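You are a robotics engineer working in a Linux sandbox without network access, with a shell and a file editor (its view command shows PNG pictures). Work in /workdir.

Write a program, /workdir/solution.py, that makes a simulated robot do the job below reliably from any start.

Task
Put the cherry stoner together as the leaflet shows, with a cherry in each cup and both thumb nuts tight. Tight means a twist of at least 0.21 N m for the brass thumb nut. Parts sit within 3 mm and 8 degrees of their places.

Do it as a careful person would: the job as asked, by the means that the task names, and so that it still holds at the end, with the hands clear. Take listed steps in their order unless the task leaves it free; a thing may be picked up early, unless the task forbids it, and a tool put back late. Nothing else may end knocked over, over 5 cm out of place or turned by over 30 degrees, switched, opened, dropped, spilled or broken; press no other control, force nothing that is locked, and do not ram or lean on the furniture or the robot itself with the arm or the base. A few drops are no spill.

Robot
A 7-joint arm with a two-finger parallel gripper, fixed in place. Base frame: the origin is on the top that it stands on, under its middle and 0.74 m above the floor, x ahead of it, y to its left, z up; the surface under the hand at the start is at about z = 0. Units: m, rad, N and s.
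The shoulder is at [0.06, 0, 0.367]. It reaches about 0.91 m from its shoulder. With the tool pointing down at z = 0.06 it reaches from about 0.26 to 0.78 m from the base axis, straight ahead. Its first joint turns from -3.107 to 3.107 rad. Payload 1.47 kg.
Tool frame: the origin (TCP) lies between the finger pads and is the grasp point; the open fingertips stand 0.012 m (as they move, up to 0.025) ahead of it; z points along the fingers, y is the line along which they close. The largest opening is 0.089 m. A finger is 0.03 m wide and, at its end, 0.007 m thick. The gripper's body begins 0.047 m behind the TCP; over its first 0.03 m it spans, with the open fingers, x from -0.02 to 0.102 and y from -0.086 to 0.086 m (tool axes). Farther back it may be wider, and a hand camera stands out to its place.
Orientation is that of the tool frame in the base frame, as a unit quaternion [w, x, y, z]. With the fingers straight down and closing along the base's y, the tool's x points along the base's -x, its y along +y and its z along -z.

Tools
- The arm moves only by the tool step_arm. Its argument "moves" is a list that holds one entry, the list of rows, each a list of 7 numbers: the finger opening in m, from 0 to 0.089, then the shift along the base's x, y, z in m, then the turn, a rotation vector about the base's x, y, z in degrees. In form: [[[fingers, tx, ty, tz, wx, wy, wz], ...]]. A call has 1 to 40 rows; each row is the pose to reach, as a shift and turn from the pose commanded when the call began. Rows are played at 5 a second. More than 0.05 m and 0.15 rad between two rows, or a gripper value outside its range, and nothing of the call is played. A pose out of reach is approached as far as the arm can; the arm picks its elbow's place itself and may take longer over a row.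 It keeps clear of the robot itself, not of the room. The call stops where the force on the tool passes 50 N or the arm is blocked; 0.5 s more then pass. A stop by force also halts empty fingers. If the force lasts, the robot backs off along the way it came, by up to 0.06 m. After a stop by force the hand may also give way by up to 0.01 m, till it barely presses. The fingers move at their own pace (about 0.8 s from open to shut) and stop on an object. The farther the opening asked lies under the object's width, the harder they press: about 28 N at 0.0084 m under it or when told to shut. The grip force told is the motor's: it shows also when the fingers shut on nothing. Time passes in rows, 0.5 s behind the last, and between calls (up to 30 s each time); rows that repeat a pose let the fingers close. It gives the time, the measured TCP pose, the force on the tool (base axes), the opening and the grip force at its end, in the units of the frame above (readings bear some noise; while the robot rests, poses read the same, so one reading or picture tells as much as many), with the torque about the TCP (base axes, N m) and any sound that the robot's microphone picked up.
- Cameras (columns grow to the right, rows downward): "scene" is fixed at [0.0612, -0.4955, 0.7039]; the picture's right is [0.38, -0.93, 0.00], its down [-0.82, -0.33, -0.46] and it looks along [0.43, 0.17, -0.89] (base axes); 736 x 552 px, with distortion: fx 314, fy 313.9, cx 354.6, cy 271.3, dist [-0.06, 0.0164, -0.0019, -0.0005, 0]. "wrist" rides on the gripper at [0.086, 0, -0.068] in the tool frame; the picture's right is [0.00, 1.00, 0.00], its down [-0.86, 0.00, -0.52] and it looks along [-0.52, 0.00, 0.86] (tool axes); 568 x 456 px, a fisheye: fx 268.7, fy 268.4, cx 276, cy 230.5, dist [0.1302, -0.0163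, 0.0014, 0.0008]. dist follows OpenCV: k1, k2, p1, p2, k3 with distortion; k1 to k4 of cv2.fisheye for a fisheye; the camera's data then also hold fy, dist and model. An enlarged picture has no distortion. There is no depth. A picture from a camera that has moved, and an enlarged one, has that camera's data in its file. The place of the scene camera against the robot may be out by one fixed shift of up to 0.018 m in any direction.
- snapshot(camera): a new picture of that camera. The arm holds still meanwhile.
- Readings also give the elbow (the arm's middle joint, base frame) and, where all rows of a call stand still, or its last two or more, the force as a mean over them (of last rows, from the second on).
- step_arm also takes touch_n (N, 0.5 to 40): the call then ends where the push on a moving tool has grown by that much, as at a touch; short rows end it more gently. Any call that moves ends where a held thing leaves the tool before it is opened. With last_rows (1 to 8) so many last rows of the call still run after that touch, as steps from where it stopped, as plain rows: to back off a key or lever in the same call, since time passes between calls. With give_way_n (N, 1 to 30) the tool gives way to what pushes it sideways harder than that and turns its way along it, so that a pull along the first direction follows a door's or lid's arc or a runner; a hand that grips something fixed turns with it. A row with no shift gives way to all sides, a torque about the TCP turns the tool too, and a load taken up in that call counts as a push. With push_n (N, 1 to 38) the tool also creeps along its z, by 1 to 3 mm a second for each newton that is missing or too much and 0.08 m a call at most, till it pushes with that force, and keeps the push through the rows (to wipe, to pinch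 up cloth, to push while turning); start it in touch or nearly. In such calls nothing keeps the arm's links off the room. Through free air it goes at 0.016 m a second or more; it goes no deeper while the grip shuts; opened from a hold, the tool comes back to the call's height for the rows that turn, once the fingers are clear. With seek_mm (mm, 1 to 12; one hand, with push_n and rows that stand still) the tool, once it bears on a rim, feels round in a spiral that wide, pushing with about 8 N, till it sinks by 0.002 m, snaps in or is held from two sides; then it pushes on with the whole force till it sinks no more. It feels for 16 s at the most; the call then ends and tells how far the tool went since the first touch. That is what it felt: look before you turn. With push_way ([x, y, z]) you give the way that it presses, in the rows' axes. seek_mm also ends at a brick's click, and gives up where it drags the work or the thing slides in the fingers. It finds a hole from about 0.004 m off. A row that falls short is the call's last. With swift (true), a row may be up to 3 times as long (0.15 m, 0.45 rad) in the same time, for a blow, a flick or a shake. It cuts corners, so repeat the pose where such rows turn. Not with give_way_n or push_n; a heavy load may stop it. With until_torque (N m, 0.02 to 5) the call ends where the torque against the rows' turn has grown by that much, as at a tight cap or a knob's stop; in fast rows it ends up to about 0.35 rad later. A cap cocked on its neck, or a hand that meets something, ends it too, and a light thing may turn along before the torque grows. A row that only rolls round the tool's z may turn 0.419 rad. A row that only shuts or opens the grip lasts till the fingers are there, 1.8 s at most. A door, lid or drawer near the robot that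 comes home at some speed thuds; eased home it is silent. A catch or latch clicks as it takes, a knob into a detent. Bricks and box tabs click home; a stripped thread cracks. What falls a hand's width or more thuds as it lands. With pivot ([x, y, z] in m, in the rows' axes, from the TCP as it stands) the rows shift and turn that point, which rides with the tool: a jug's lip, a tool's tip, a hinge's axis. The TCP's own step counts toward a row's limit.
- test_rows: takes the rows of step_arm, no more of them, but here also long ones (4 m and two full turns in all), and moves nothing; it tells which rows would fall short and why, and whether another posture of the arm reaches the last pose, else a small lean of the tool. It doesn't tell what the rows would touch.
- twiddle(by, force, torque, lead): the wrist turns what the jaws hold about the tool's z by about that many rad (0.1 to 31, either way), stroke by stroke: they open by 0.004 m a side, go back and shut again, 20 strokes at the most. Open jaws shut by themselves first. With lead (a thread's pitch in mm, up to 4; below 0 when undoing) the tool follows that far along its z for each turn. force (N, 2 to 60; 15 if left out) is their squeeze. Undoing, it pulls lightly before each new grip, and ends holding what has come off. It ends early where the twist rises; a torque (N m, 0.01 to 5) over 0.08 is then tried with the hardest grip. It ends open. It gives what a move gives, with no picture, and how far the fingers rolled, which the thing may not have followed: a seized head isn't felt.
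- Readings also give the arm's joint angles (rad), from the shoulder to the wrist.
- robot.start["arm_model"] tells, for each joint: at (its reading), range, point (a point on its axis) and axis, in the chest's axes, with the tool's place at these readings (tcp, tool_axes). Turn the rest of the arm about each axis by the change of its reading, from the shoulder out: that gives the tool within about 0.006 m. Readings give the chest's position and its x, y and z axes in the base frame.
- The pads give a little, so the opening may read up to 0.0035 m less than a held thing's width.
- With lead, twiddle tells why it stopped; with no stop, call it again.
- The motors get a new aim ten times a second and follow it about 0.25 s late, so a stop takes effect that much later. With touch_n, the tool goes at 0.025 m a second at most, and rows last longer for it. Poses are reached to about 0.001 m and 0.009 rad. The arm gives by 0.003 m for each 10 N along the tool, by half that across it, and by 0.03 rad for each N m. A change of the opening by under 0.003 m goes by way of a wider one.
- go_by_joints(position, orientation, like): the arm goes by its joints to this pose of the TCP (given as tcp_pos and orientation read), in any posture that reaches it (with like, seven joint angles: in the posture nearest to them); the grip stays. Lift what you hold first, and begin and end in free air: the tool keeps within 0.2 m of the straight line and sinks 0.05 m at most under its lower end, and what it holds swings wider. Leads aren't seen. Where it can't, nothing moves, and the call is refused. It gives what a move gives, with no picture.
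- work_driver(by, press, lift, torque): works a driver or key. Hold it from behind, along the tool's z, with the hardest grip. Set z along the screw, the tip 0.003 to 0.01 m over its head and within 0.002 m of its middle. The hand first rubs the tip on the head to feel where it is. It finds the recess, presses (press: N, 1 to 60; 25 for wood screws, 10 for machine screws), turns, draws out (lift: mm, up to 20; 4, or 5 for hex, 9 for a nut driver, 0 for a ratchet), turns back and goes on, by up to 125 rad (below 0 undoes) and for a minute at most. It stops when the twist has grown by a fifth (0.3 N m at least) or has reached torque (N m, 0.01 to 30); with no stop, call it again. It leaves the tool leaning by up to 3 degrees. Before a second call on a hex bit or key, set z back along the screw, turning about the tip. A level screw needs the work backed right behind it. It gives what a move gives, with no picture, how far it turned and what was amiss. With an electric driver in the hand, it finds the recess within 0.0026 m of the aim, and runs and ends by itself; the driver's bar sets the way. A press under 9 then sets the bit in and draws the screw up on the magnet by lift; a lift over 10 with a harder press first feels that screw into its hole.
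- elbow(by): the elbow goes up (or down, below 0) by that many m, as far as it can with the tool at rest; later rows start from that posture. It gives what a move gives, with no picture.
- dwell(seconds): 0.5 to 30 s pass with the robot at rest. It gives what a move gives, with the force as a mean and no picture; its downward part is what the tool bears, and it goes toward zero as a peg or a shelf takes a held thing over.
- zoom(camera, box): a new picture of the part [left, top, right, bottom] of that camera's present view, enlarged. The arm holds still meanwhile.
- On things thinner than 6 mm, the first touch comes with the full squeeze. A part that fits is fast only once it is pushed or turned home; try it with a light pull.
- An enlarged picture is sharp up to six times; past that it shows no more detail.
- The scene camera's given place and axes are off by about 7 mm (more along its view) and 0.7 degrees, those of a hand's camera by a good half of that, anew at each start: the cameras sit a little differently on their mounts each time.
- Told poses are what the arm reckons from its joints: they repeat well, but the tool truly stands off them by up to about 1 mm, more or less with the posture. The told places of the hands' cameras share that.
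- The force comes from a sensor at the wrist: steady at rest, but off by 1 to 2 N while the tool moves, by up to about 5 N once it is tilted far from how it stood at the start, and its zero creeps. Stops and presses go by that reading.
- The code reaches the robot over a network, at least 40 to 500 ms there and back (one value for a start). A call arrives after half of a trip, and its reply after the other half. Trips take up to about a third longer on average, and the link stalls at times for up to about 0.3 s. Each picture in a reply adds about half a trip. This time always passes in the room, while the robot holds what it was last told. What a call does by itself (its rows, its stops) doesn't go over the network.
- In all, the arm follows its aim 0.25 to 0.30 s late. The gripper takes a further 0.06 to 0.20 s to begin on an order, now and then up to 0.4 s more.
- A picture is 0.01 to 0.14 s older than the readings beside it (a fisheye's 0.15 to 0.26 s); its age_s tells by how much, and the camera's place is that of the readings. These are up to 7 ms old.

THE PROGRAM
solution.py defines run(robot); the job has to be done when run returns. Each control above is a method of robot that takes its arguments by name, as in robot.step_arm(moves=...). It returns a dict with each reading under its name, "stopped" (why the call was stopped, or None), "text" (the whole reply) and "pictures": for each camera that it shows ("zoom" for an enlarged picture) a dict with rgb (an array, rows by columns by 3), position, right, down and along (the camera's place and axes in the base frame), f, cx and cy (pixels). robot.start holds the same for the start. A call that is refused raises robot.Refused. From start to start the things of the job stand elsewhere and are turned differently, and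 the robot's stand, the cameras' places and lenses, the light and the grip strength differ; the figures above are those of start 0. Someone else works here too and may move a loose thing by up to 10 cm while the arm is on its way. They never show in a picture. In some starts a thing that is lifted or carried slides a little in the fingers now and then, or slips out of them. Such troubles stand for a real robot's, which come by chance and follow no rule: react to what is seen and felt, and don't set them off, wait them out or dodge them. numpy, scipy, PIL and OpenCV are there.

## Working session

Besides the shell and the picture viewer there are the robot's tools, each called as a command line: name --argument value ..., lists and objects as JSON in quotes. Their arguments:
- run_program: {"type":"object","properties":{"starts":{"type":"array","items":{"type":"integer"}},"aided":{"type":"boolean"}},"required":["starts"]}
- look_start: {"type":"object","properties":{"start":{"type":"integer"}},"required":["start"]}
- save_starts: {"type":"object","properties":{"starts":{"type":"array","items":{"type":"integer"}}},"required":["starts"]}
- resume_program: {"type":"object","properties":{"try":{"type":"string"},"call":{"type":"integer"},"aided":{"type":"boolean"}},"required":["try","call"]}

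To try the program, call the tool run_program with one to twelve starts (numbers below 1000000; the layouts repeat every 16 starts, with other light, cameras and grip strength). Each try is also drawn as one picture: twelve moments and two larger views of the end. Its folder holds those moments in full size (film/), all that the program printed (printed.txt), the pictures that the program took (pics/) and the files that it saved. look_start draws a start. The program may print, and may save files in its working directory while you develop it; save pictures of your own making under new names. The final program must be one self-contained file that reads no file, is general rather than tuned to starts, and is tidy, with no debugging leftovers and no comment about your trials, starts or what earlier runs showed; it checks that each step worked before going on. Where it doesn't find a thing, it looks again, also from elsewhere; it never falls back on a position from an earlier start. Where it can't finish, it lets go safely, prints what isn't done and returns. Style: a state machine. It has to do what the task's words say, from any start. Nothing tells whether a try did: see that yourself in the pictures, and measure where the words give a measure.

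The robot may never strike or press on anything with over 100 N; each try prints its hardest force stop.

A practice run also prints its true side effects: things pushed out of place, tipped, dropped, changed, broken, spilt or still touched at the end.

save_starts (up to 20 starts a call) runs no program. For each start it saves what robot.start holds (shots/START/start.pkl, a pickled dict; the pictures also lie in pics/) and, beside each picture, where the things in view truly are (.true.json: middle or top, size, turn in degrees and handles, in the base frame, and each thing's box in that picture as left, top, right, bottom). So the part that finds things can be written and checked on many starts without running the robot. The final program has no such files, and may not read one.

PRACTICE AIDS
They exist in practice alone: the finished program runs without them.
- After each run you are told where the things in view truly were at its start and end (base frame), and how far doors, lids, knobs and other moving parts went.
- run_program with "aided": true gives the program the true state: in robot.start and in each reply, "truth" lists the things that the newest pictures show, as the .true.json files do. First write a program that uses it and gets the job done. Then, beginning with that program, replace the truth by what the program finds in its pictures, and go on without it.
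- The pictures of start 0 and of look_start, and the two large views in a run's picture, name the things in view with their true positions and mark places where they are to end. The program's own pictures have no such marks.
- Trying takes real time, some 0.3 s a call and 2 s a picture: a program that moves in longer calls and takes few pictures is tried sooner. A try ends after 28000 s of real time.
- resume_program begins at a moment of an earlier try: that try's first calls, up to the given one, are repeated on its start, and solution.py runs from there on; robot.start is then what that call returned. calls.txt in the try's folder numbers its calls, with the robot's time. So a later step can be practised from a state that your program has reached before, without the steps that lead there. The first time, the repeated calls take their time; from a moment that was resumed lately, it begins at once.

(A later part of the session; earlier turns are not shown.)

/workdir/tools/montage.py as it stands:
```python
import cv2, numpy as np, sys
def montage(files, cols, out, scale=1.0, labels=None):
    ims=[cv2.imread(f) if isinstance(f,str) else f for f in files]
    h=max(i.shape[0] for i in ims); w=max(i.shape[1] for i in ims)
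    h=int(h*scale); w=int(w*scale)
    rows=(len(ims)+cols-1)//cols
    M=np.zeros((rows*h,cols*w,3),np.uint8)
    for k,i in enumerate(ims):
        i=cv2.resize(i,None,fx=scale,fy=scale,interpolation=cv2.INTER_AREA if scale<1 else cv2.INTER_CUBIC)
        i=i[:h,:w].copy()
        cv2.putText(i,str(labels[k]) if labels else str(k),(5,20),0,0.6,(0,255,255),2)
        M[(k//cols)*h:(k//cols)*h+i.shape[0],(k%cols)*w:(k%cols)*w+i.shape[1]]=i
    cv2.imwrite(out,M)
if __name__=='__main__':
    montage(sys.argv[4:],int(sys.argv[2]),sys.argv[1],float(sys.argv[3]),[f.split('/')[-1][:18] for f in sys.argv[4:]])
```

run_program --starts '[5]'

```text
start 5: the program ran to its end; ended at 147 s after 112 calls; force stops 0; side effects: none; picture: runs/005_start5/film.png
truly, at the start (base frame, m): white stone tub middle [0.72, -0.179, 0.018], turned 52.0 degrees; white cup plate middle [0.549, -0.381, 0.012], turned 180.0 degrees; ripe cherry middle [0.209, -0.274, 0.014], turned 150.0 degrees; ripe cherry middle [0.165, -0.249, 0.014], turned -143.0 degrees; ripe cherry middle [0.122, -0.224, 0.014], turned -76.0 degrees; ripe cherry middle [0.238, -0.231, 0.014], turned -9.0 degrees; ripe cherry middle [0.194, -0.203, 0.014], turned 58.0 degrees; ripe cherry middle [0.148, -0.177, 0.014], turned 125.0 degrees; clear splash guard middle [0.752, -0.394, 0.014], turned -170.0 degrees; red punch head middle [0.31, -0.375, 0.038], turned 180.0 degrees; coil spring middle [0.315, -0.457, 0.025], turned 160.0 degrees; coil spring middle [0.082, -0.497, 0.037], turned 4.0 degrees; brass thumb nut middle [0.373, -0.445, 0.008], turned -29.0 degrees; brass thumb nut middle [0.009, -0.437, 0.008], turned -81.0 degrees; shallow cherry dish middle [0.179, -0.227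, 0.006], turned 149.0 degrees; stoner leaflet middle [0.44, -0.579, 0.133], turned 180.0 degrees
truly, at the end (base frame, m): white stone tub middle [0.72, -0.179, 0.018], turned 52.0 degrees; white cup plate middle [0.549, -0.381, 0.012], turned 180.0 degrees; ripe cherry middle [0.209, -0.274, 0.014], turned 150.0 degrees; ripe cherry middle [0.165, -0.249, 0.014], turned -143.0 degrees; ripe cherry middle [0.122, -0.224, 0.014], turned -76.0 degrees; ripe cherry middle [0.238, -0.231, 0.014], turned -9.0 degrees; ripe cherry middle [0.194, -0.203, 0.014], turned 58.0 degrees; ripe cherry middle [0.148, -0.177, 0.014], turned 125.0 degrees; clear splash guard middle [0.752, -0.394, 0.014], turned -170.0 degrees; red punch head middle [0.31, -0.375, 0.038], turned 180.0 degrees; coil spring middle [0.315, -0.457, 0.025], turned 160.0 degrees; coil spring middle [0.082, -0.497, 0.037], turned 4.0 degrees; brass thumb nut middle [0.373, -0.445, 0.008], turned -29.0 degrees; brass thumb nut middle [0.009, -0.437, 0.008], turned -81.0 degrees; stoner leaflet middle [0.44, -0.579, 0.133], turned 180.0 degrees
924, 0.2102] [-1.009, -0.147, 0.255, 2.625, -0.438, 0.529, -1.794] [0.0001 0.0002 0.0005]
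head 1.4 0 [0.3154, -0.3455, 0.2279] [-1.025, 0.01, 0.093, 2.334, -0.009, 0.801, -2.323] [-0.0002 -0.0002  0.0008]
head 0 0 [0.3388, -0.3756, 0.2277] [-0.946, 0.124, 0.014, 2.197, -0.005, 0.82, -0.925] [-0.0003 -0.0003 -0.    ]
head -1.0 0.3 [0.2949, -0.3527, 0.2284] [-1.082, -0.154, 0.105, 2.635, 0.042, 0.361, -0.017] [ 0.0002  0.0003 -0.0004]
head -3 0 [0.2811, -0.3787, 0.2272] [-1.213, 0.04, 0.169, 2.302, -0.003, 0.805, 1.958] [-0.0005 -0.0002  0.0004]
spring -3 0 [0.2818, -0.4621, 0.217] [-1.311, 0.278, 0.197, 2.03, -0.07, 0.84, 1.925] [-0.0008  0.0003 -0.0002]
spring -1 0.4 [0.2901, -0.418, 0.2143] [-1.396, 0.03, 0.332, 2.543, 0.089, 0.168, -0.147] [ 0.0001 -0.0002  0.0003]
spring 0 0 [0.3482, -0.4572, 0.2165] [-1.422, 0.394, 0.454, 1.904, -0.213, 0.892, -0.864] [-0.0003  0.0002 -0.0001]
spring 1.3 0.1 [0.3191, -0.4444, 0.2197] [-1.696, 0.401, 0.693, 1.937, -0.227, 0.967, -2.204] [ 0.0003 -0.0001  0.0007]
nut 1.3 0.1 [0.3769, -0.4311, 0.2091] [-1.56, 0.492, 0.675, 1.852, -0.269, 0.979, -2.075] [-0.0009 -0.0007 -0.0002]
nut 0 0 [0.4067, -0.4448, 0.2069] [-1.26, 0.473, 0.4, 1.81, -0.232, 0.899, -0.754] [-0.0003 -0.0003 -0.0001]
nut -1 0.4 [0.3483, -0.4067, 0.2044] [-1.169, 0.119, 0.199, 2.464, -0.164, 0.168, 0.18] [ 0.0004  0.0004 -0.0002]
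dish -1 0 [0.1973, -0.255, 0.2063] [-1.241, -0.435, 0.183, 2.834, 0.108, 0.735, -0.155] [ 0.0002 -0.0006  0.0006]
dish 0 0 [0.2126, -0.227, 0.2072] [-1.016, -0.497, 0.044, 2.882, 0.024, 0.759, -0.993] [-0.0004  0.0001 -0.0005]
dish -2 0 [0.1651, -0.258, 0.2065] [-1.497, -0.501, 0.351, 2.866, 0.239, 0.763, 0.637] [-0.0002  0.0002 -0.0003]
tub -2 0 [0.7091, -0.202, 0.1988] [-0.618, 0.958, 0.571, 1.091, -0.494, 1.22, 1.916] [-0.0007 -0.     -0.0004]
tub -2.8 0 [0.6959, -0.1877, 0.1982] [-0.597, 0.867, 0.494, 1.225, -0.407, 1.148, 2.716] [-0.     -0.0001 -0.0002]
tub 1.5 0 [0.7093, -0.1704, 0.1989] [0.363, 1.431, -1.592, 1.098, 1.459, 1.653, 3.063] [-0.      0.0004  0.0002]
tub 2.4 -0.3 [0.6629, -0.1266, 0.1829] [0.881, 1.559, -1.635, 1.759, 1.585, 1.337, 2.997] [-0.0001 -0.0004 -0.0004]
guard 2.2 -0.1 [0.6906, -0.2388, 0.2021] [0.452, 1.534, -1.695, 1.372, 1.578, 1.499, 3.058] [-0.     -0.0002  0.0004]
guard 1.8 -0.2 [0.6906, -0.2388, 0.2021] [0.452, 1.534, -1.695, 1.372, 1.578, 1.499, 3.058] [-0.     -0.0002  0.0004]
guard 2.2 -0.4 [0.6852, -0.2952, 0.196] [0.468, 1.552, -1.628, 1.473, 1.59, 1.255, 3.061] [-0.0001  0.0009 -0.0012]
```

```bash
cd /workdir; cat runs/005*/printed.txt; ls runs/005*/pics/*zoom.png | wc -l
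```

```text
(array([ 0.3219323 , -0.28608837,  0.34064931]), array([[-9.99994994e-01, -3.16055067e-03, -1.51057753e-04],
       [-3.16041886e-03,  9.99994632e-01, -8.64983728e-04],
       [ 1.53790767e-04, -8.64501992e-04, -9.99999614e-01]]))
t: 3.4
tcp_pos: [0.4198, -0.1496, 0.3001]
orientation: [-0.001, 0.98, -0.199, 0.002]
force: [0.0, -0.3, -0.3]
torque: [0.05, 0.01, 0.0]
finger_gap: 0.0888
gripper_force: 0.0
joint angles: [-0.421, -0.237, 0.023, 2.372, 0.009, 1.005, 0.0]
elbow: [0.0441, 0.0091, 0.6641]
chest position: [-0.0003, -0.0001, 0.367]
chest axes: [[1.0, 0.0, 0.0], [0.0, 1.0, 0.0], [0.0, 0.0, 1.0]] [-3.94487505e-01 -2.33888241e-01  0.00000000e+00  2.36806304e+00
  1.03879913e-04  1.00737191e+00  5.61819047e-03] 5.067615554548136e-06
base 0 0 [0.4777, -0.2198, 0.2561] [-0.44, 0.093, -0.044, 2.145, 0.0, 0.908, -0.485] [-0.0008  0.0001 -0.0004]
base 0.8 0 [0.4666, -0.1931, 0.2561] [-0.435, 0.024, -0.009, 2.227, -0.002, 0.892, -1.241] [-0.0004 -0.0005  0.0005]
base 1.6 0 [0.4393, -0.1826, 0.2553] [-0.421, -0.066, -0.028, 2.335, 0.002, 0.874, -2.047] [-0.0002  0.0004 -0.0002]
base 1.6 -0.4 [0.4364, -0.1054, 0.2257] [-0.335, -0.126, 0.227, 2.532, -0.553, 0.754, -1.297] [ 0.0001 -0.0001  0.0003]
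base 0 -0.4 [0.5548, -0.2196, 0.2242] [-0.389, 0.654, 0.042, 1.391, -0.157, 1.477, -0.311] [-0.0002 -0.0002  0.0004]
base -0.8 0 [0.4664, -0.2474, 0.2561] [-0.463, 0.106, -0.087, 2.128, 0.014, 0.913, 0.244] [-0.0005 -0.0002 -0.0001]
base -1.6 0 [0.4389, -0.2573, 0.2559] [-0.45, 0.049, -0.147, 2.201, 0.005, 0.892, 1.002] [-0.0004 -0.0003 -0.0003]
base -2.4 0 [0.4126, -0.2455, 0.2564] [-0.447, -0.042, -0.161, 2.306, -0.012, 0.876, 1.805] [-0.0009 -0.0007 -0.0006]
base -2.4 -0.3 [0.3686, -0.2864, 0.235] [-0.555, -0.012, -0.321, 2.353, 0.398, 0.86, 1.251] [-0.0004  0.     -0.0005]
plate -2.4 0 [0.5266, -0.4004, 0.1977] [-0.496, 0.637, -0.272, 1.552, 0.188, 0.979, 1.574] [-0.0012 -0.0009  0.    ]
plate -1.0 0.3 [0.5341, -0.3574, 0.1985] [-0.527, 0.414, -0.105, 1.984, -0.148, 0.476, 0.506] [ 0.0001 -0.0006  0.0001]
plate 0 0 [0.5784, -0.382, 0.198] [-0.754, 0.737, 0.166, 1.368, -0.127, 1.052, -0.562] [-0.0004 -0.0007 -0.0008]
plate 1.0 0 [0.5657, -0.3562, 0.197] [-0.915, 0.67, 0.387, 1.529, -0.279, 0.998, -1.452] [-0.0011 -0.0007 -0.0004]
plate 1.6 0 [0.5473, -0.3516, 0.1971] [-1.026, 0.634, 0.497, 1.623, -0.347, 0.974, -2.014] [-0.0008 -0.0001 -0.0005]
plate 1.6 -0.3 [0.547, -0.2967, 0.1813] [-0.822, 0.468, 0.372, 1.934, -0.656, 0.723, -1.609] [-0.001  -0.0001 -0.0004]
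head 1.4 -0.3 [0.3244, -0.2924, 0.2102] [-1.009, -0.147, 0.255, 2.625, -0.438, 0.529, -1.794] [0.0001 0.0002 0.0005]
head 1.4 0 [0.3154, -0.3455, 0.2279] [-1.025, 0.01, 0.093, 2.334, -0.009, 0.801, -2.323] [-0.0002 -0.0002  0.0008]
head 0 0 [0.3388, -0.3756, 0.2277] [-0.946, 0.124, 0.014, 2.197, -0.005, 0.82, -0.925] [-0.0003 -0.0003 -0.    ]
head -1.0 0.3 [0.2949, -0.3527, 0.2284] [-1.082, -0.154, 0.105, 2.635, 0.042, 0.361, -0.017] [ 0.0002  0.0003 -0.0004]
head -3 0 [0.2811, -0.3787, 0.2272] [-1.213, 0.04, 0.169, 2.302, -0.003, 0.805, 1.958] [-0.0005 -0.0002  0.0004]
spring -3 0 [0.2818, -0.4621, 0.217] [-1.311, 0.278, 0.197, 2.03, -0.07, 0.84, 1.925] [-0.0008  0.0003 -0.0002]
spring -1 0.4 [0.2901, -0.418, 0.2143] [-1.396, 0.03, 0.332, 2.543, 0.089, 0.168, -0.147] [ 0.0001 -0.0002  0.0003]
spring 0 0 [0.3482, -0.4572, 0.2165] [-1.422, 0.394, 0.454, 1.904, -0.213, 0.892, -0.864] [-0.0003  0.0002 -0.0001]
spring 1.3 0.1 [0.3191, -0.4444, 0.2197] [-1.696, 0.401, 0.693, 1.937, -0.227, 0.967, -2.204] [ 0.0003 -0.0001  0.0007]
nut 1.3 0.1 [0.3769, -0.4311, 0.2091] [-1.56, 0.492, 0.675, 1.852, -0.269, 0.979, -2.075] [-0.0009 -0.0007 -0.0002]
nut 0 0 [0.4067, -0.4448, 0.2069] [-1.26, 0.473, 0.4, 1.81, -0.232, 0.899, -0.754] [-0.0003 -0.0003 -0.0001]
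nut -1 0.4 [0.3483, -0.4067, 0.2044] [-1.169, 0.119, 0.199, 2.464, -0.164, 0.168, 0.18] [ 0.0004  0.0004 -0.0002]
dish -1 0 [0.1973, -0.255, 0.2063] [-1.241, -0.435, 0.183, 2.834, 0.108, 0.735, -0.155] [ 0.0002 -0.0006  0.0006]
dish 0 0 [0.2126, -0.227, 0.2072] [-1.016, -0.497, 0.044, 2.882, 0.024, 0.759, -0.993] [-0.0004  0.0001 -0.0005]
dish -2 0 [0.1651, -0.258, 0.2065] [-1.497, -0.501, 0.351, 2.866, 0.239, 0.763, 0.637] [-0.0002  0.0002 -0.0003]
tub -2 0 [0.7091, -0.202, 0.1988] [-0.618, 0.958, 0.571, 1.091, -0.494, 1.22, 1.916] [-0.0007 -0.     -0.0004]
tub -2.8 0 [0.6959, -0.1877, 0.1982] [-0.597, 0.867, 0.494, 1.225, -0.407, 1.148, 2.716] [-0.     -0.0001 -0.0002]
tub 1.5 0 [0.7093, -0.1704, 0.1989] [0.363, 1.431, -1.592, 1.098, 1.459, 1.653, 3.063] [-0.      0.0004  0.0002]
tub 2.4 -0.3 [0.6629, -0.1266, 0.1829] [0.881, 1.559, -1.635, 1.759, 1.585, 1.337, 2.997] [-0.0001 -0.0004 -0.0004]
guard 2.2 -0.1 [0.6906, -0.2388, 0.2021] [0.452, 1.534, -1.695, 1.372, 1.578, 1.499, 3.058] [-0.     -0.0002  0.0004]
guard 1.8 -0.2 [0.6906, -0.2388, 0.2021] [0.452, 1.534, -1.695, 1.372, 1.578, 1.499, 3.058] [-0.     -0.0002  0.0004]
guard 2.2 -0.4 [0.6852, -0.2952, 0.196] [0.468, 1.552, -1.628, 1.473, 1.59, 1.255, 3.061] [-0.0001  0.0009 -0.0012]
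37
```

```bash
cd /workdir/runs/005_start5/pics; F=($(ls *zoom.png)); python3 ../../../tools/montage.py /workdir/viz/a.png 4 0.85 ${F[0]} ${F[2]} ${F[3]} ${F[4]} ${F[9]} ${F[11]} ${F[13]} ${F[14]} ${F[15]} ${F[16]} ${F[17]} ${F[18]};  python3 ../../../tools/montage.py /workdir/viz/b.png 4 0.85 ${F[20]} ${F[21]} ${F[22]} ${F[23]} ${F[24]} ${F[25]} ${F[27]} ${F[28]} ${F[30]} ${F[31]} ${F[34]} ${F[36]}; echo ${F[@]}
```

```text
005_zoom.png 008_zoom.png 012_zoom.png 016_zoom.png 020_zoom.png 023_zoom.png 027_zoom.png 030_zoom.png 034_zoom.png 037_zoom.png 041_zoom.png 045_zoom.png 049_zoom.png 052_zoom.png 056_zoom.png 059_zoom.png 063_zoom.png 067_zoom.png 071_zoom.png 075_zoom.png 078_zoom.png 082_zoom.png 086_zoom.png 089_zoom.png 093_zoom.png 097_zoom.png 100_zoom.png 104_zoom.png 107_zoom.png 111_zoom.png 115_zoom.png 118_zoom.png 122_zoom.png 125_zoom.png 129_zoom.png 132_zoom.png 135_zoom.png
```

View /workdir/viz/a.png

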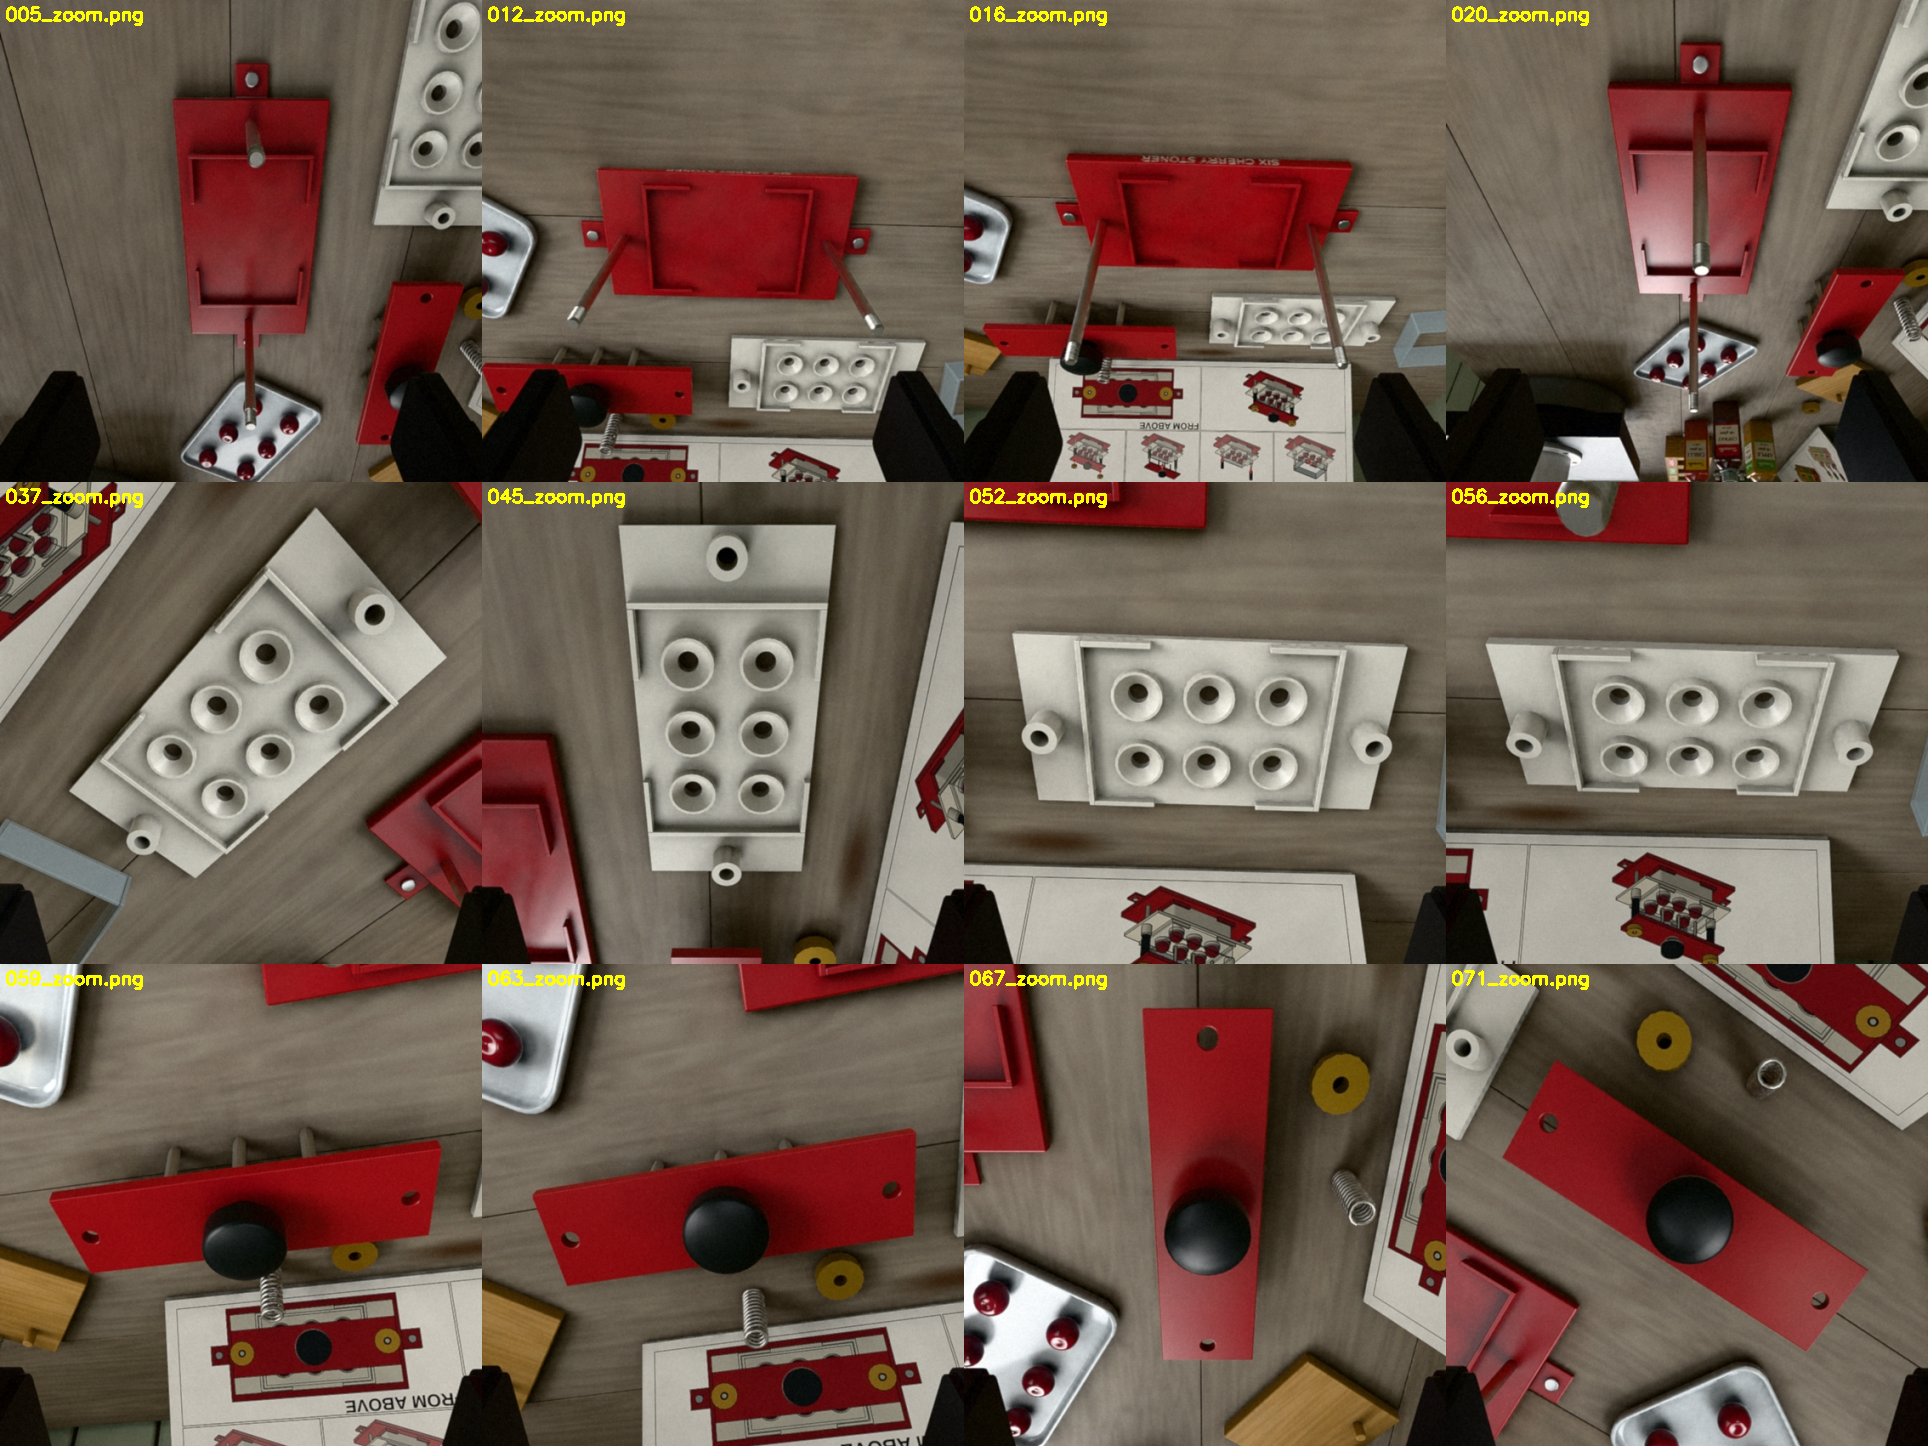

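View /workdir/viz/b.png

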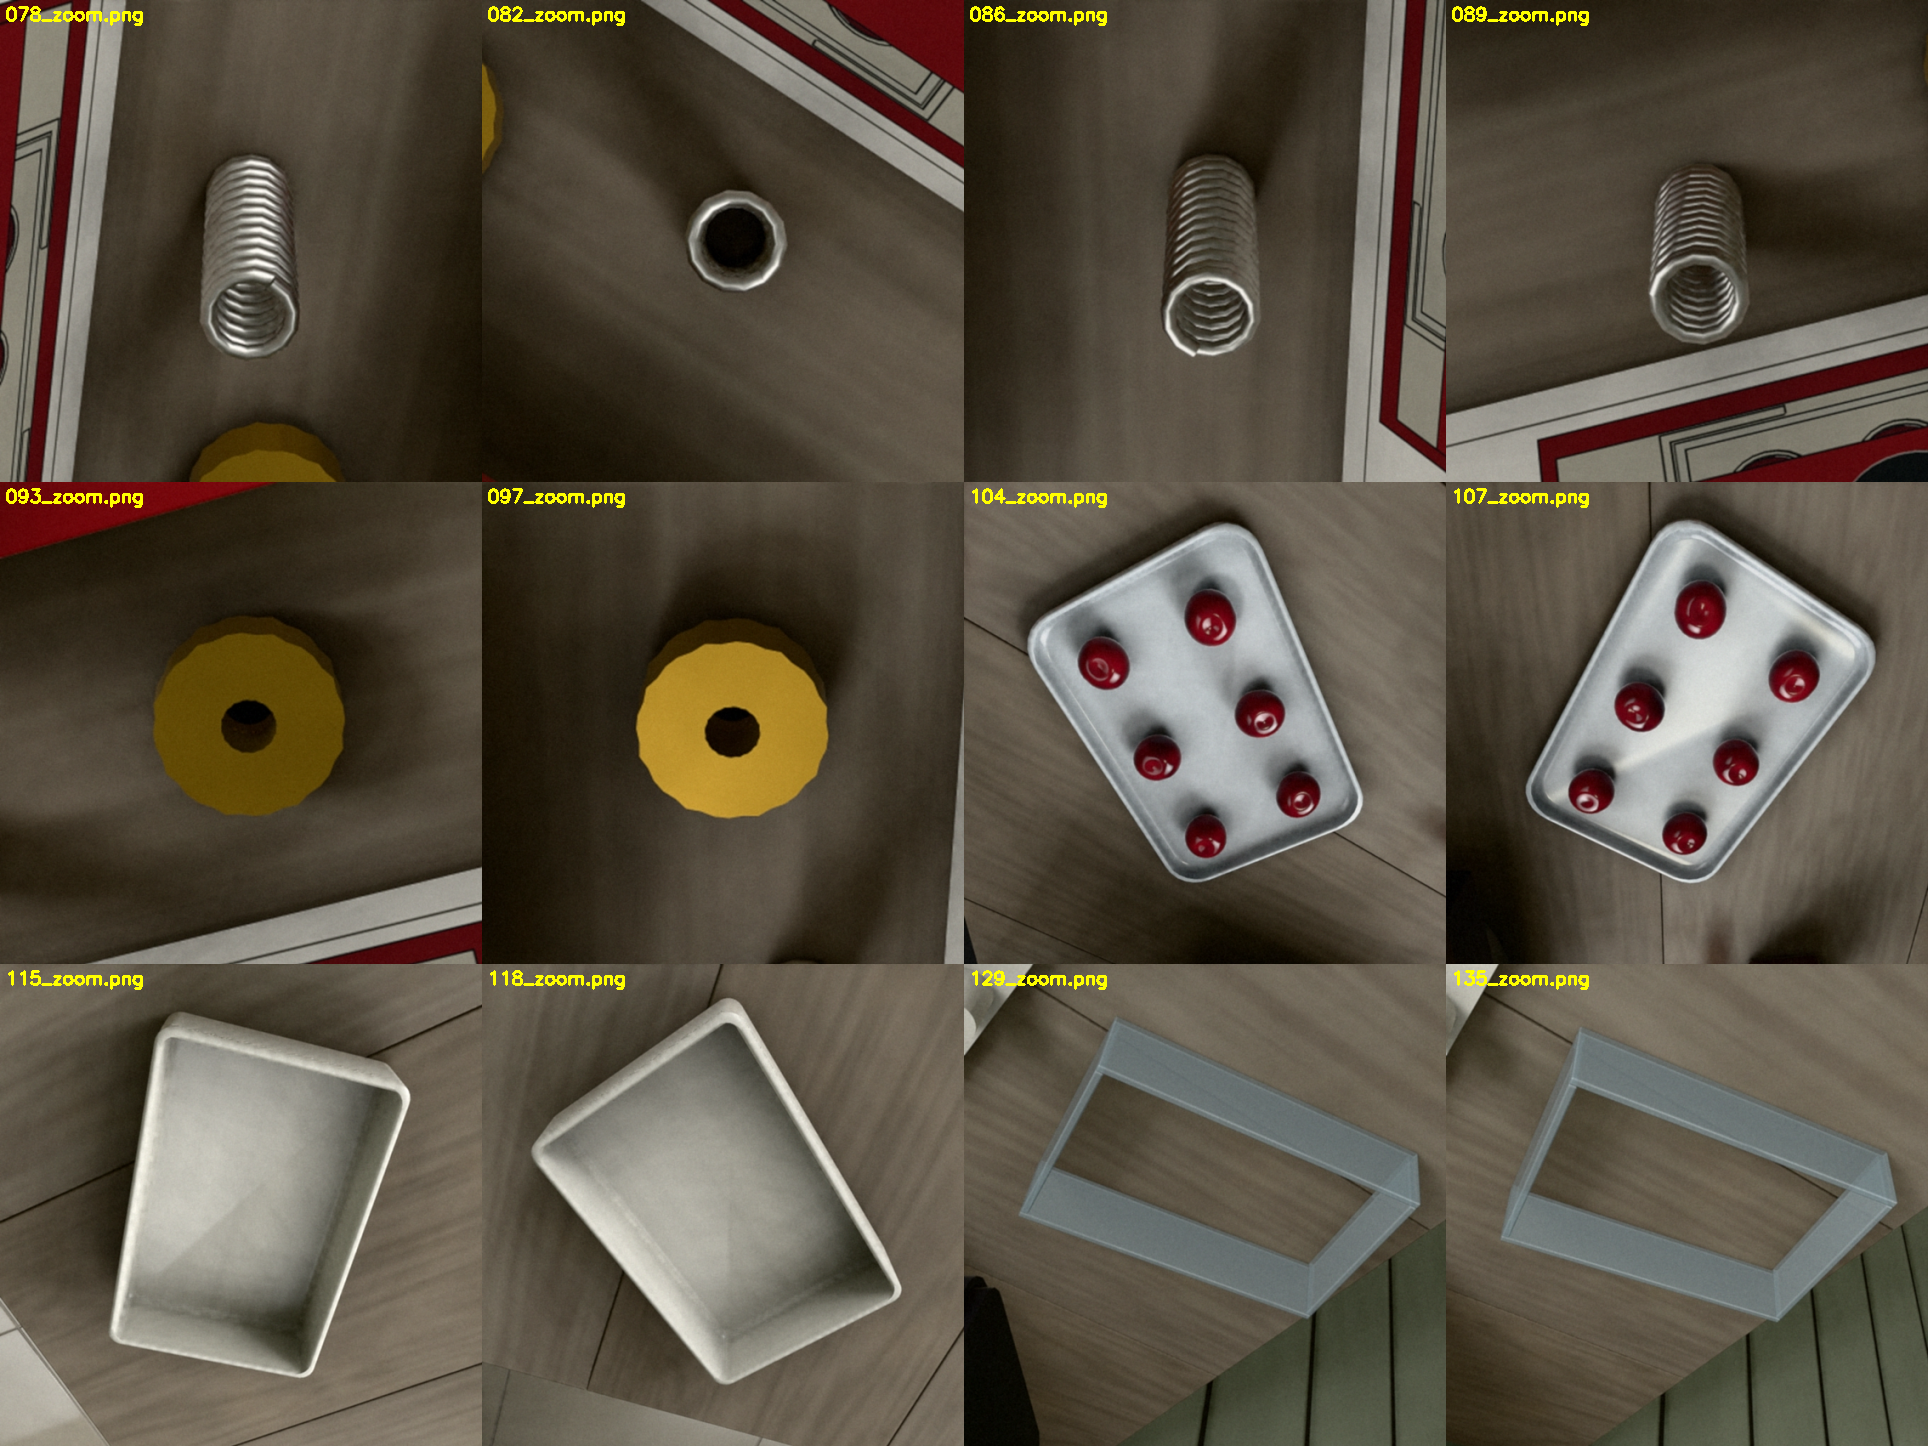

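```bash
cd /workdir && cat > tools/metro.py <<'E'
import numpy as np, cv2, json, glob
from scipy.spatial.transform import Rotation as Rot
from scipy.optimize import least_squares
def rot(v): return Rot.from_rotvec(v).as_matrix()
class V:
    def __init__(s,f):
        j=json.load(open(f.replace('.png','.json'))); s.j=j; s.bgr=cv2.imread(f); s.name=f[-12:]
        s.im=cv2.GaussianBlur(s.bgr.astype(np.float32),(0,0),0.8)
        s.p0=np.array(j['position']); s.R0=Rot.from_matrix(np.array([j['right'],j['down'],j['along']]).T).as_matrix()
        s.f=j['f']; s.c=np.array([j['cx'],j['cy']]); s.set(np.zeros(6))
    def set(s,h): s.p=s.p0+s.R0@h[:3]; s.R=s.R0@rot(h[3:6])
    def proj(s,P):
        d=(P-s.p)@s.R; return d[...,:2]/d[...,2:]*s.f+s.c
    def ray(s,u): return s.R@np.r_[(np.array(u)-s.c)/s.f,1]
    def onz(s,u,z): d=s.ray(u); return s.p+d*(z-s.p[2])/d[2]
def tri(vs,us):
    A=np.zeros((3,3));b=np.zeros(3)
    for v,u in zip(vs,us):
        d=v.ray(u); d/=np.linalg.norm(d); M=np.eye(3)-np.outer(d,d); A+=M;b+=M@v.p
    return np.linalg.solve(A,b)
class S:
    def __init__(s): s.P=[];s.T=[];s.boxes=[];s.cyls=[];s.sil=[]
    def line(s,a,b,n=12):
        a=np.array(a,float);b=np.array(b,float); t=(np.arange(n)+0.7)/(n+0.4)
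        s.P+=list(a+t[:,None]*(b-a)); s.T+=[(b-a)/np.linalg.norm(b-a)]*n
    def circle(s,x,y,z,r,n=16):
        t=np.arange(n)*2*np.pi/n
        s.P+=list(np.c_[x+r*np.cos(t),y+r*np.sin(t),z+0*t]); s.T+=list(np.c_[-np.sin(t),np.cos(t),0*t])
    def box(s,x0,x1,y0,y1,z0,z1,n=12,edges=True,bottom=True):
        x0,x1=sorted((x0,x1));y0,y1=sorted((y0,y1))
        s.boxes.append(([x0,y0,z0],[x1,y1,z1]))
        if edges:
            for z in ((z0,z1) if bottom else (z1,)):
                c=[(x0,y0,z),(x1,y0,z),(x1,y1,z),(x0,y1,z)]
                for i in range(4): s.line(c[i],c[(i+1)%4],n)
    def cyl(s,x,y,r,z0,z1,n=6,sil=True):
        s.cyls.append((x,y,r,z0,z1))
        if sil: s.sil.append((x,y,r,z0,z1,n))
    def samples(s,c,vis=True):
        P=list(s.P);T=list(s.T)
        for x,y,r,z0,z1,n in s.sil:
            d=c[:2]-[x,y]; L=np.linalg.norm(d); a=np.arctan2(d[1],d[0]); b=np.arccos(min(1,r/L))
            for sg in(-1,1):
                for z in z0+(z1-z0)*(np.arange(n)+0.5)/n:
                    P.append([x+r*np.cos(a+sg*b),y+r*np.sin(a+sg*b),z]);T.append([0,0,1.])
        P=np.array(P);T=np.array(T); ok=np.ones(len(P),bool)
        if not vis: return P,T,ok
        D=c-P; e=0.0002
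        for lo,hi in s.boxes:
            t0=(np.array(lo)+e-P)/D;t1=(np.array(hi)-e-P)/D
            ok&=~(np.maximum(np.minimum(t0,t1).max(1),0)<np.maximum(t0,t1).min(1))
        for x,y,r,z0,z1 in s.cyls:
            o=P[:,:2]-[x,y];A=(D[:,:2]**2).sum(1);B=(o*D[:,:2]).sum(1);C=(o**2).sum(1)-(r-e)**2;q=B*B-A*C
            sq=np.sqrt(np.maximum(q,0));ta=(z0+e-P[:,2])/D[:,2];tb=(z1-e-P[:,2])/D[:,2]
            ok&=~((q>0)&(np.maximum(np.maximum((-B-sq)/A,np.minimum(ta,tb)),0)<np.minimum((-B+sq)/A,np.maximum(ta,tb))))
        return P,T,ok
def search(v,W,TW,rng):
    u=v.proj(W); t=v.proj(W+1e-4*TW)-u; t/=np.linalg.norm(t,axis=1)[:,None]; n=np.c_[-t[:,1],t[:,0]]
    k=np.arange(-rng-1,rng+1.01,0.5); prof=0
    for a in(-1.5,0,1.5):
        g=(u[:,None]+n[:,None]*k[None,:,None]+a*t[:,None]).astype(np.float32)
        prof=prof+cv2.remap(v.im,g[...,0],g[...,1],cv2.INTER_CUBIC)/3
    G=np.linalg.norm(prof[:,2:]-prof[:,:-2],axis=2);k=k[1:-1]
    pk=(G[:,1:-1]>=G[:,2:])&(G[:,1:-1]>G[:,:-2]); sc=np.sqrt(G[:,1:-1])*pk*np.exp(-0.5*(k[1:-1]/(0.7*rng))**2)
    i=sc.argmax(1)+1; r=np.arange(len(u)); a,b,c=G[r,i-1],G[r,i],G[r,i+1]
    off=k[i]+0.25*(a-c)/np.minimum(a-2*b+c,-1e-6)
    h,w=v.im.shape[:2]
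    ok=(b>3)&(sc.max(1)>0)&(u[:,0]>rng)&(u[:,1]>rng)&(u[:,0]<w-rng)&(u[:,1]<h-rng)&(prof.sum(2).min(1)>25)
    return u+n*off[:,None],n,ok,np.minimum(b/15,1)
def pose(d): return rot([0,0,d['yaw']]),np.array([d['x'],d['y'],0])
def solve(items,he,free_he,ranges=(10,6,4,3,2,2,2),verbose=True):
    # items: (fn, dict, freekeys, views)
    keys=[(i,k) for i,it in enumerate(items) for k in it[2]]
    for rng in ranges:
        obs=[]
        for fn,d,fr,vs in items:
            sh=fn(d);R,t=pose(d);o=[]
            for v in vs:
                v.set(he);P,T,ok=sh.samples(R.T@(v.p-t));q,n,g,w=search(v,P@R.T+t,T@R.T,rng);o.append((q,n,ok&g,w))
            obs.append(o)
        x0=np.r_[[items[i][1][k] for i,k in keys],he if free_he else []]
        def res(x):
            for (i,k),val in zip(keys,x): items[i][1][k]=val
            h=x[len(keys):] if free_he else he; out=[]
            for (fn,d,fr,vs),o in zip(items,obs):
                sh=fn(d);R,t=pose(d)
                for v,(q,n,ok,w) in zip(vs,o):
                    v.set(h);P,_,_=sh.samples(R.T@(v.p-t),False);out.append((((v.proj(P@R.T+t)-q)*n).sum(1)*np.sqrt(w))[ok])
            return np.concatenate(out+[(x-x0)*200])
        r=least_squares(res,x0,loss='cauchy',f_scale=rng/4,x_scale=1e-3,max_nfev=5); e=res(r.x)
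        if free_he: he=r.x[len(keys):]
    if verbose:
        print('med',np.median(np.abs(e)),len(e),'he',np.round(he*1000,2))
        for it in items: print({k:round(v*1000,2) for k,v in it[1].items()})
    return he
def draw(fn,d,v,he,sc=2):
    v.set(he);sh=fn(d);R,t=pose(d);P,T,ok=sh.samples(R.T@(v.p-t));im=cv2.resize(v.bgr,None,fx=sc,fy=sc,interpolation=cv2.INTER_CUBIC)
    for u in v.proj(P@R.T+t)[ok]: cv2.circle(im,tuple(np.round(((u+0.5)*sc-0.5)*4).astype(int)),4,(0,255,0),-1,shift=2)
    return im
E
cat > tools/m1.py <<'E'
import sys; sys.path.insert(0,'/workdir/tools')
from metro import *
from montage import montage
F=sorted(glob.glob('/workdir/runs/005_start5/pics/*zoom.png')); VS=[V(f) for f in F]
k=1/0.85
def px(x,y,col,row): return [(x-482*col)*k,(y-482*row)*k]
a,b,c,d=VS[0],VS[2],VS[3],VS[4]
print('tip+x',tri([a,b,c,d],[px(257,159,0,0),px(877,325,1,0),px(1342,362,2,0),px(1702,269,3,0)]))
print('tip-x',tri([a,b,c,d],[px(250,426,0,0),px(573,323,1,0),px(1069,361,2,0),px(1694,409,3,0)]))
print('bolt+',tri([a,b,c,d],[px(251,79,0,0),px(860,241,1,0),px(1345,218,2,0),px(1700,64,3,0)]))
for u in [(174,99),(329,99),(192,332),(305,333),(188,155),(313,156),(236,63),(268,63),(192,200)]: print(u,a.onz(px(*u,0,0),0.01))
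a,b,c=VS[11],VS[13],VS[9]
print('bush',tri([a,b,c],[px(727,559,1,1),px(1375,747,2,1),px(141,841,0,1)]),tri([a,b,c],[px(726,874,1,1),px(1039,738,2,1),px(374,614,0,1)]))
for u in [(688,662),(765,662),(690,729),(763,729),(692,788),(761,788)]: print(u,a.onz(px(*u,1,1),0.005))
for u in [(688,638),(688,690),(662,664),(714,664),(627,603),(828,603),(636,677)]: print(u,a.onz(px(*u,1,1),0.011))
a,b=VS[16],VS[17]
print('hole',tri([a,b],[px(892,1189,1,2),px(1207,1038,2,2)]),tri([a,b],[px(570,1240,1,2),px(1207,1345,2,2)]))
E
python3 tools/m1.py
```

```text
tip+x [ 0.52824465 -0.22475068  0.13684898]
tip-x [ 0.34972032 -0.22537706  0.1383689 ]
bolt+ [ 0.55849083 -0.22447399 -0.00126377]
(174, 99) [ 0.54539024 -0.17027618  0.01      ]
(329, 99) [ 0.54578082 -0.28253521  0.01      ]
(192, 332) [ 0.33853538 -0.16962924  0.01      ]
(305, 333) [ 0.33741139 -0.28347678  0.01      ]
(188, 155) [ 0.5070538  -0.17765943  0.01      ]
(313, 156) [ 0.50661073 -0.27480654  0.01      ]
(236, 63) [ 0.56760066 -0.21527818  0.01      ]
(268, 63) [ 0.56768382 -0.2374917   0.01      ]
(192, 200) [ 0.47196294 -0.17844356  0.01      ]
bush [ 0.63828796 -0.38142675  0.01640268] [ 0.45756542 -0.38107738  0.01772362]
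(688, 662) [ 0.58789361 -0.36230148  0.005     ]
(765, 662) [ 0.58781342 -0.40210449  0.005     ]
(690, 729) [ 0.55043592 -0.36190085  0.005     ]
(763, 729) [ 0.55037304 -0.4024429   0.005     ]
(692, 788) [ 0.51251306 -0.36163724  0.005     ]
(761, 788) [ 0.51246871 -0.40264365  0.005     ]
(688, 638) [ 0.60155793 -0.36324018  0.011     ]
(688, 690) [ 0.57499472 -0.36216793  0.011     ]
(662, 664) [ 0.58866032 -0.34955207  0.011     ]
(714, 664) [ 0.58860762 -0.37588053  0.011     ]
(627, 603) [ 0.61799072 -0.33484042  0.011     ]
(828, 603) [ 0.61776368 -0.43051567  0.011     ]
(636, 677) [ 0.58195859 -0.33575007  0.011     ]
hole [ 0.39937876 -0.37517344  0.03783867] [ 0.21919987 -0.37526691  0.03812588]
```

```bash
cd /workdir && cat > tools/m2.py <<'E'
import sys; sys.path.insert(0,'/workdir/tools')
from metro import *
from montage import montage
F=sorted(glob.glob('/workdir/runs/005_start5/pics/*zoom.png')); VS=[V(f) for f in F]
# feature bundle for the hand-eye start
sift=cv2.SIFT_create(1500,contrastThreshold=0.015); K=[sift.detectAndCompute(cv2.cvtColor(v.bgr,cv2.COLOR_BGR2GRAY),None) for v in VS[:20]]
M=[]
for i in range(20):
  for j in range(i):
    m=cv2.BFMatcher().knnMatch(K[i][1],K[j][1],k=2); m=[a for a,b in m if a.distance<0.7*b.distance]
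    if len(m)>4: M.append((i,j,np.array([K[i][0][a.queryIdx].pt for a in m]),np.array([K[j][0][a.trainIdx].pt for a in m])))
def res(h):
    o=[]
    for v in VS[:20]: v.set(h)
    for i,j,a,b in M:
        da=np.c_[(a-VS[i].c)/VS[i].f,np.ones(len(a))]@VS[i].R.T; db=np.c_[(b-VS[j].c)/VS[j].f,np.ones(len(a))]@VS[j].R.T
        n=np.cross(da,db); n/=np.linalg.norm(n,axis=1)[:,None]; o.append(n@(VS[i].p-VS[j].p)*1000)
    return np.concatenate(o)
h=np.zeros(6)
for fs in(3,1,0.3): h=least_squares(res,h,loss='cauchy',f_scale=fs,x_scale=1e-3).x; print(np.round(h*1000,2),np.median(np.abs(res(h))),len(res(h)))
def base(d):
    s=S(); s.box(-d['L'],d['L'],-d['W'],d['W'],d['z0'],d['H'])
    for sg in(-1,1):
        s.box(sg*d['L'],sg*d['tl'],-d['tw'],d['tw'],d['z0'],d['th'],n=4)
        s.cyl(sg*d['px'],0,d['pr'],d['H'],d['ph']-0.012,n=10); s.cyl(sg*d['px'],0,d['tr'],d['ph']-0.011,d['ph']-0.003,n=4); s.circle(sg*d['px'],0,d['ph'],d['cr'],12)
        s.box(sg*d['rx0'],sg*d['rx1'],-d['ry1'],d['ry1'],d['H'],d['rh'],n=5,bottom=False)
        for sy in(-1,1): s.box(sg*d['rx2'],sg*d['rx0'],sy*d['ry0'],sy*d['ry1'],d['H'],d['rh'],n=3,bottom=False)
    return s
def plate(d):
    s=S(); s.box(-d['L'],d['L'],-d['W'],d['W'],0,d['H'])
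    for sg in(-1,1):
        s.cyl(sg*d['px'],0,d['br'],d['H'],d['bh'],n=4); s.circle(sg*d['px'],0,d['bh'],d['br']); s.circle(sg*d['px'],0,d['bh'],d['hr'])
        s.box(sg*d['rx0'],sg*d['rx1'],-d['ry1'],d['ry1'],d['H'],d['rh'],n=5,bottom=False)
        for sy in(-1,1): s.box(sg*d['rx2'],sg*d['rx0'],sy*d['ry0'],sy*d['ry1'],d['H'],d['rh'],n=3,bottom=False)
        for i in(-1,0,1):
            s.circle(i*d['cx'],sg*d['cy'],d['ch'],d['cr']); s.circle(i*d['cx'],sg*d['cy'],d['cz'],d['chr'],10)
    return s
def head(d):
    s=S(); s.box(-d['L'],d['L'],-d['W'],d['W'],d['z0'],d['H'])
    for sg in(-1,1): s.circle(sg*d['px'],0,d['H'],d['hr'])
    s.cyl(0,0,d['kr'],0.06,0.07,n=4)
    return s
def tub(d):
    s=S()
    for sg in(-1,1):
        for L,W,z in((d['L'],d['W'],d['H']),(d['L']-d['t'],d['W']-d['t'],d['H']),(d['L0'],d['W0'],0.0)):
            s.line([-L+.008,sg*W,z],[L-.008,sg*W,z]); s.line([sg*L,-W+.008,z],[sg*L,W-.008,z])
        s.box(sg*(d['L']-d['t']),sg*d['L0'],-d['W'],d['W'],0,d['H'],edges=False); s.box(-d['L'],d['L'],sg*(d['W']-d['t']),sg*d['W0'],0,d['H'],edges=False)
    return s
def nut(d):
    s=S(); s.cyl(0,0,d['r'],0,d['H']); s.circle(0,0,d['H'],d['r'],32); s.circle(0,0,0,d['r'],32); s.circle(0,0,d['H'],d['hr']); return s
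B=dict(x=0.4395,y=-0.2255,yaw=0,z0=0,L=.105,W=.055,H=.01,tl=.13,tw=.011,th=.004,px=.09,pr=.004,tr=.004,ph=.144,cr=.003,rx0=.0655,rx1=.068,ry0=.0455,ry1=.048,rx2=.033,rh=.016)
Pl=dict(x=.549,y=-.381,yaw=0,L=.1,W=.048,H=.004,px=.09,br=.009,bh=.024,hr=.0045,rx0=.0655,rx1=.068,ry0=.0455,ry1=.048,rx2=.033,rh=.01,cx=.036,cy=.019,ch=.012,cr=.013,cz=.005,chr=.005)
Hd=dict(x=.31,y=-.375,yaw=0,L=.1,W=.029,z0=.038,H=.045,px=.09,hr=.0045,kr=.02)
Tb=dict(x=.72,y=-.179,yaw=np.radians(52),L=.064,W=.044,H=.036,t=.0025,L0=.064,W0=.044)
Nt=dict(x=.373,y=-.445,yaw=0,r=.015,H=.015,hr=.004)
xy=['x','y','yaw']
h=solve([(base,B,xy+['L','W'],VS[:9]),(plate,Pl,xy,VS[9:15]),(head,Hd,xy,VS[15:20])],h,False,(10,6,4))
h=solve([(base,B,[k for k in B if k!='z0'],VS[:9]),(plate,Pl,list(Pl),VS[9:15]),(head,Hd,list(Hd),VS[15:20])],h,True,(6,4,3,2,2))
solve([(tub,Tb,list(Tb),VS[30:34]),(nut,Nt,['x','y','r','H','hr'],VS[24:27])],h,False,(8,5,3,2,2))
montage([draw(base,B,VS[3],h),draw(plate,Pl,VS[14],h),draw(head,Hd,VS[15],h),draw(tub,Tb,VS[30],h)],2,'/workdir/viz/a.png',0.8)
E
time python3 tools/m2.py
```

```text
[-0.14  3.35  1.06  2.55 -3.54 -3.72] 29.33612477260056 6480
[-0.09  3.19  0.76  1.92 -3.7  -3.71] 29.23789807117739 6480
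[-0.09  3.21  0.61  1.91 -3.74 -3.66] 29.22238080787078 6480
med 1.073160935322431 4775 he [-0.09  3.21  0.61  1.91 -3.74 -3.66]
{'x': np.float64(438.13), 'y': np.float64(-224.69), 'yaw': np.float64(0.85), 'z0': 0, 'L': np.float64(104.46), 'W': np.float64(56.92), 'H': 10.0, 'tl': 130.0, 'tw': 11.0, 'th': 4.0, 'px': 90.0, 'pr': 4.0, 'tr': 4.0, 'ph': 144.0, 'cr': 3.0, 'rx0': 65.5, 'rx1': 68.0, 'ry0': 45.5, 'ry1': 48.0, 'rx2': 33.0, 'rh': 16.0}
{'x': np.float64(548.44), 'y': np.float64(-381.35), 'yaw': np.float64(0.83), 'L': 100.0, 'W': 48.0, 'H': 4.0, 'px': 90.0, 'br': 9.0, 'bh': 24.0, 'hr': 4.5, 'rx0': 65.5, 'rx1': 68.0, 'ry0': 45.5, 'ry1': 48.0, 'rx2': 33.0, 'rh': 10.0, 'cx': 36.0, 'cy': 19.0, 'ch': 12.0, 'cr': 13.0, 'cz': 5.0, 'chr': 5.0}
{'x': np.float64(308.5), 'y': np.float64(-374.58), 'yaw': np.float64(0.83), 'L': 100.0, 'W': 29.0, 'z0': 38.0, 'H': 45.0, 'px': 90.0, 'hr': 4.5, 'kr': 20.0}
med 0.3078885405730569 4643 he [-0.49  3.57 -4.67  1.09 -1.79 -3.45]
{'x': np.float64(438.3), 'y': np.float64(-224.92), 'yaw': np.float64(0.97), 'z0': 0, 'L': np.float64(106.19), 'W': np.float64(58.06), 'H': np.float64(8.78), 'tl': np.float64(129.17), 'tw': np.float64(11.92), 'th': np.float64(2.83), 'px': np.float64(89.64), 'pr': np.float64(3.96), 'tr': np.float64(4.13), 'ph': np.float64(144.2), 'cr': np.float64(3.06), 'rx0': np.float64(66.3), 'rx1': np.float64(69.28), 'ry0': np.float64(46.0), 'ry1': np.float64(48.7), 'rx2': np.float64(31.21), 'rh': np.float64(16.69)}
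{'x': np.float64(547.63), 'y': np.float64(-381.13), 'yaw': np.float64(0.48), 'L': np.float64(102.18), 'W': np.float64(50.06), 'H': np.float64(6.02), 'px': np.float64(89.83), 'br': np.float64(9.23), 'bh': np.float64(24.48), 'hr': np.float64(4.64), 'rx0': np.float64(66.39), 'rx1': np.float64(69.33), 'ry0': np.float64(45.93), 'ry1': np.float64(48.98), 'rx2': np.float64(30.64), 'rh': np.float64(11.94), 'cx': np.float64(38.79), 'cy': np.float64(20.41), 'ch': np.float64(12.6), 'cr': np.float64(13.78), 'cz': np.float64(5.39), 'chr': np.float64(5.04)}
{'x': np.float64(308.46), 'y': np.float64(-374.83), 'yaw': np.float64(0.98), 'L': np.float64(101.99), 'W': np.float64(29.51), 'z0': np.float64(36.37), 'H': np.float64(43.72), 'px': np.float64(89.85), 'hr': np.float64(4.86), 'kr': np.float64(20.69)}
med 0.45762845533378826 478 he [-0.49  3.57 -4.67  1.09 -1.79 -3.45]
{'x': np.float64(720.1), 'y': np.float64(-178.52), 'yaw': np.float64(916.78), 'L': np.float64(63.89), 'W': np.float64(43.75), 'H': np.float64(36.07), 't': np.float64(0.73), 'L0': np.float64(64.05), 'W0': np.float64(44.76)}
{'x': np.float64(371.79), 'y': np.float64(-444.9), 'yaw': 0, 'r': np.float64(15.34), 'H': np.float64(14.76), 'hr': np.float64(4.4)}
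real	0m13.389s
user	0m19.395s
sys	0m0.523s
```

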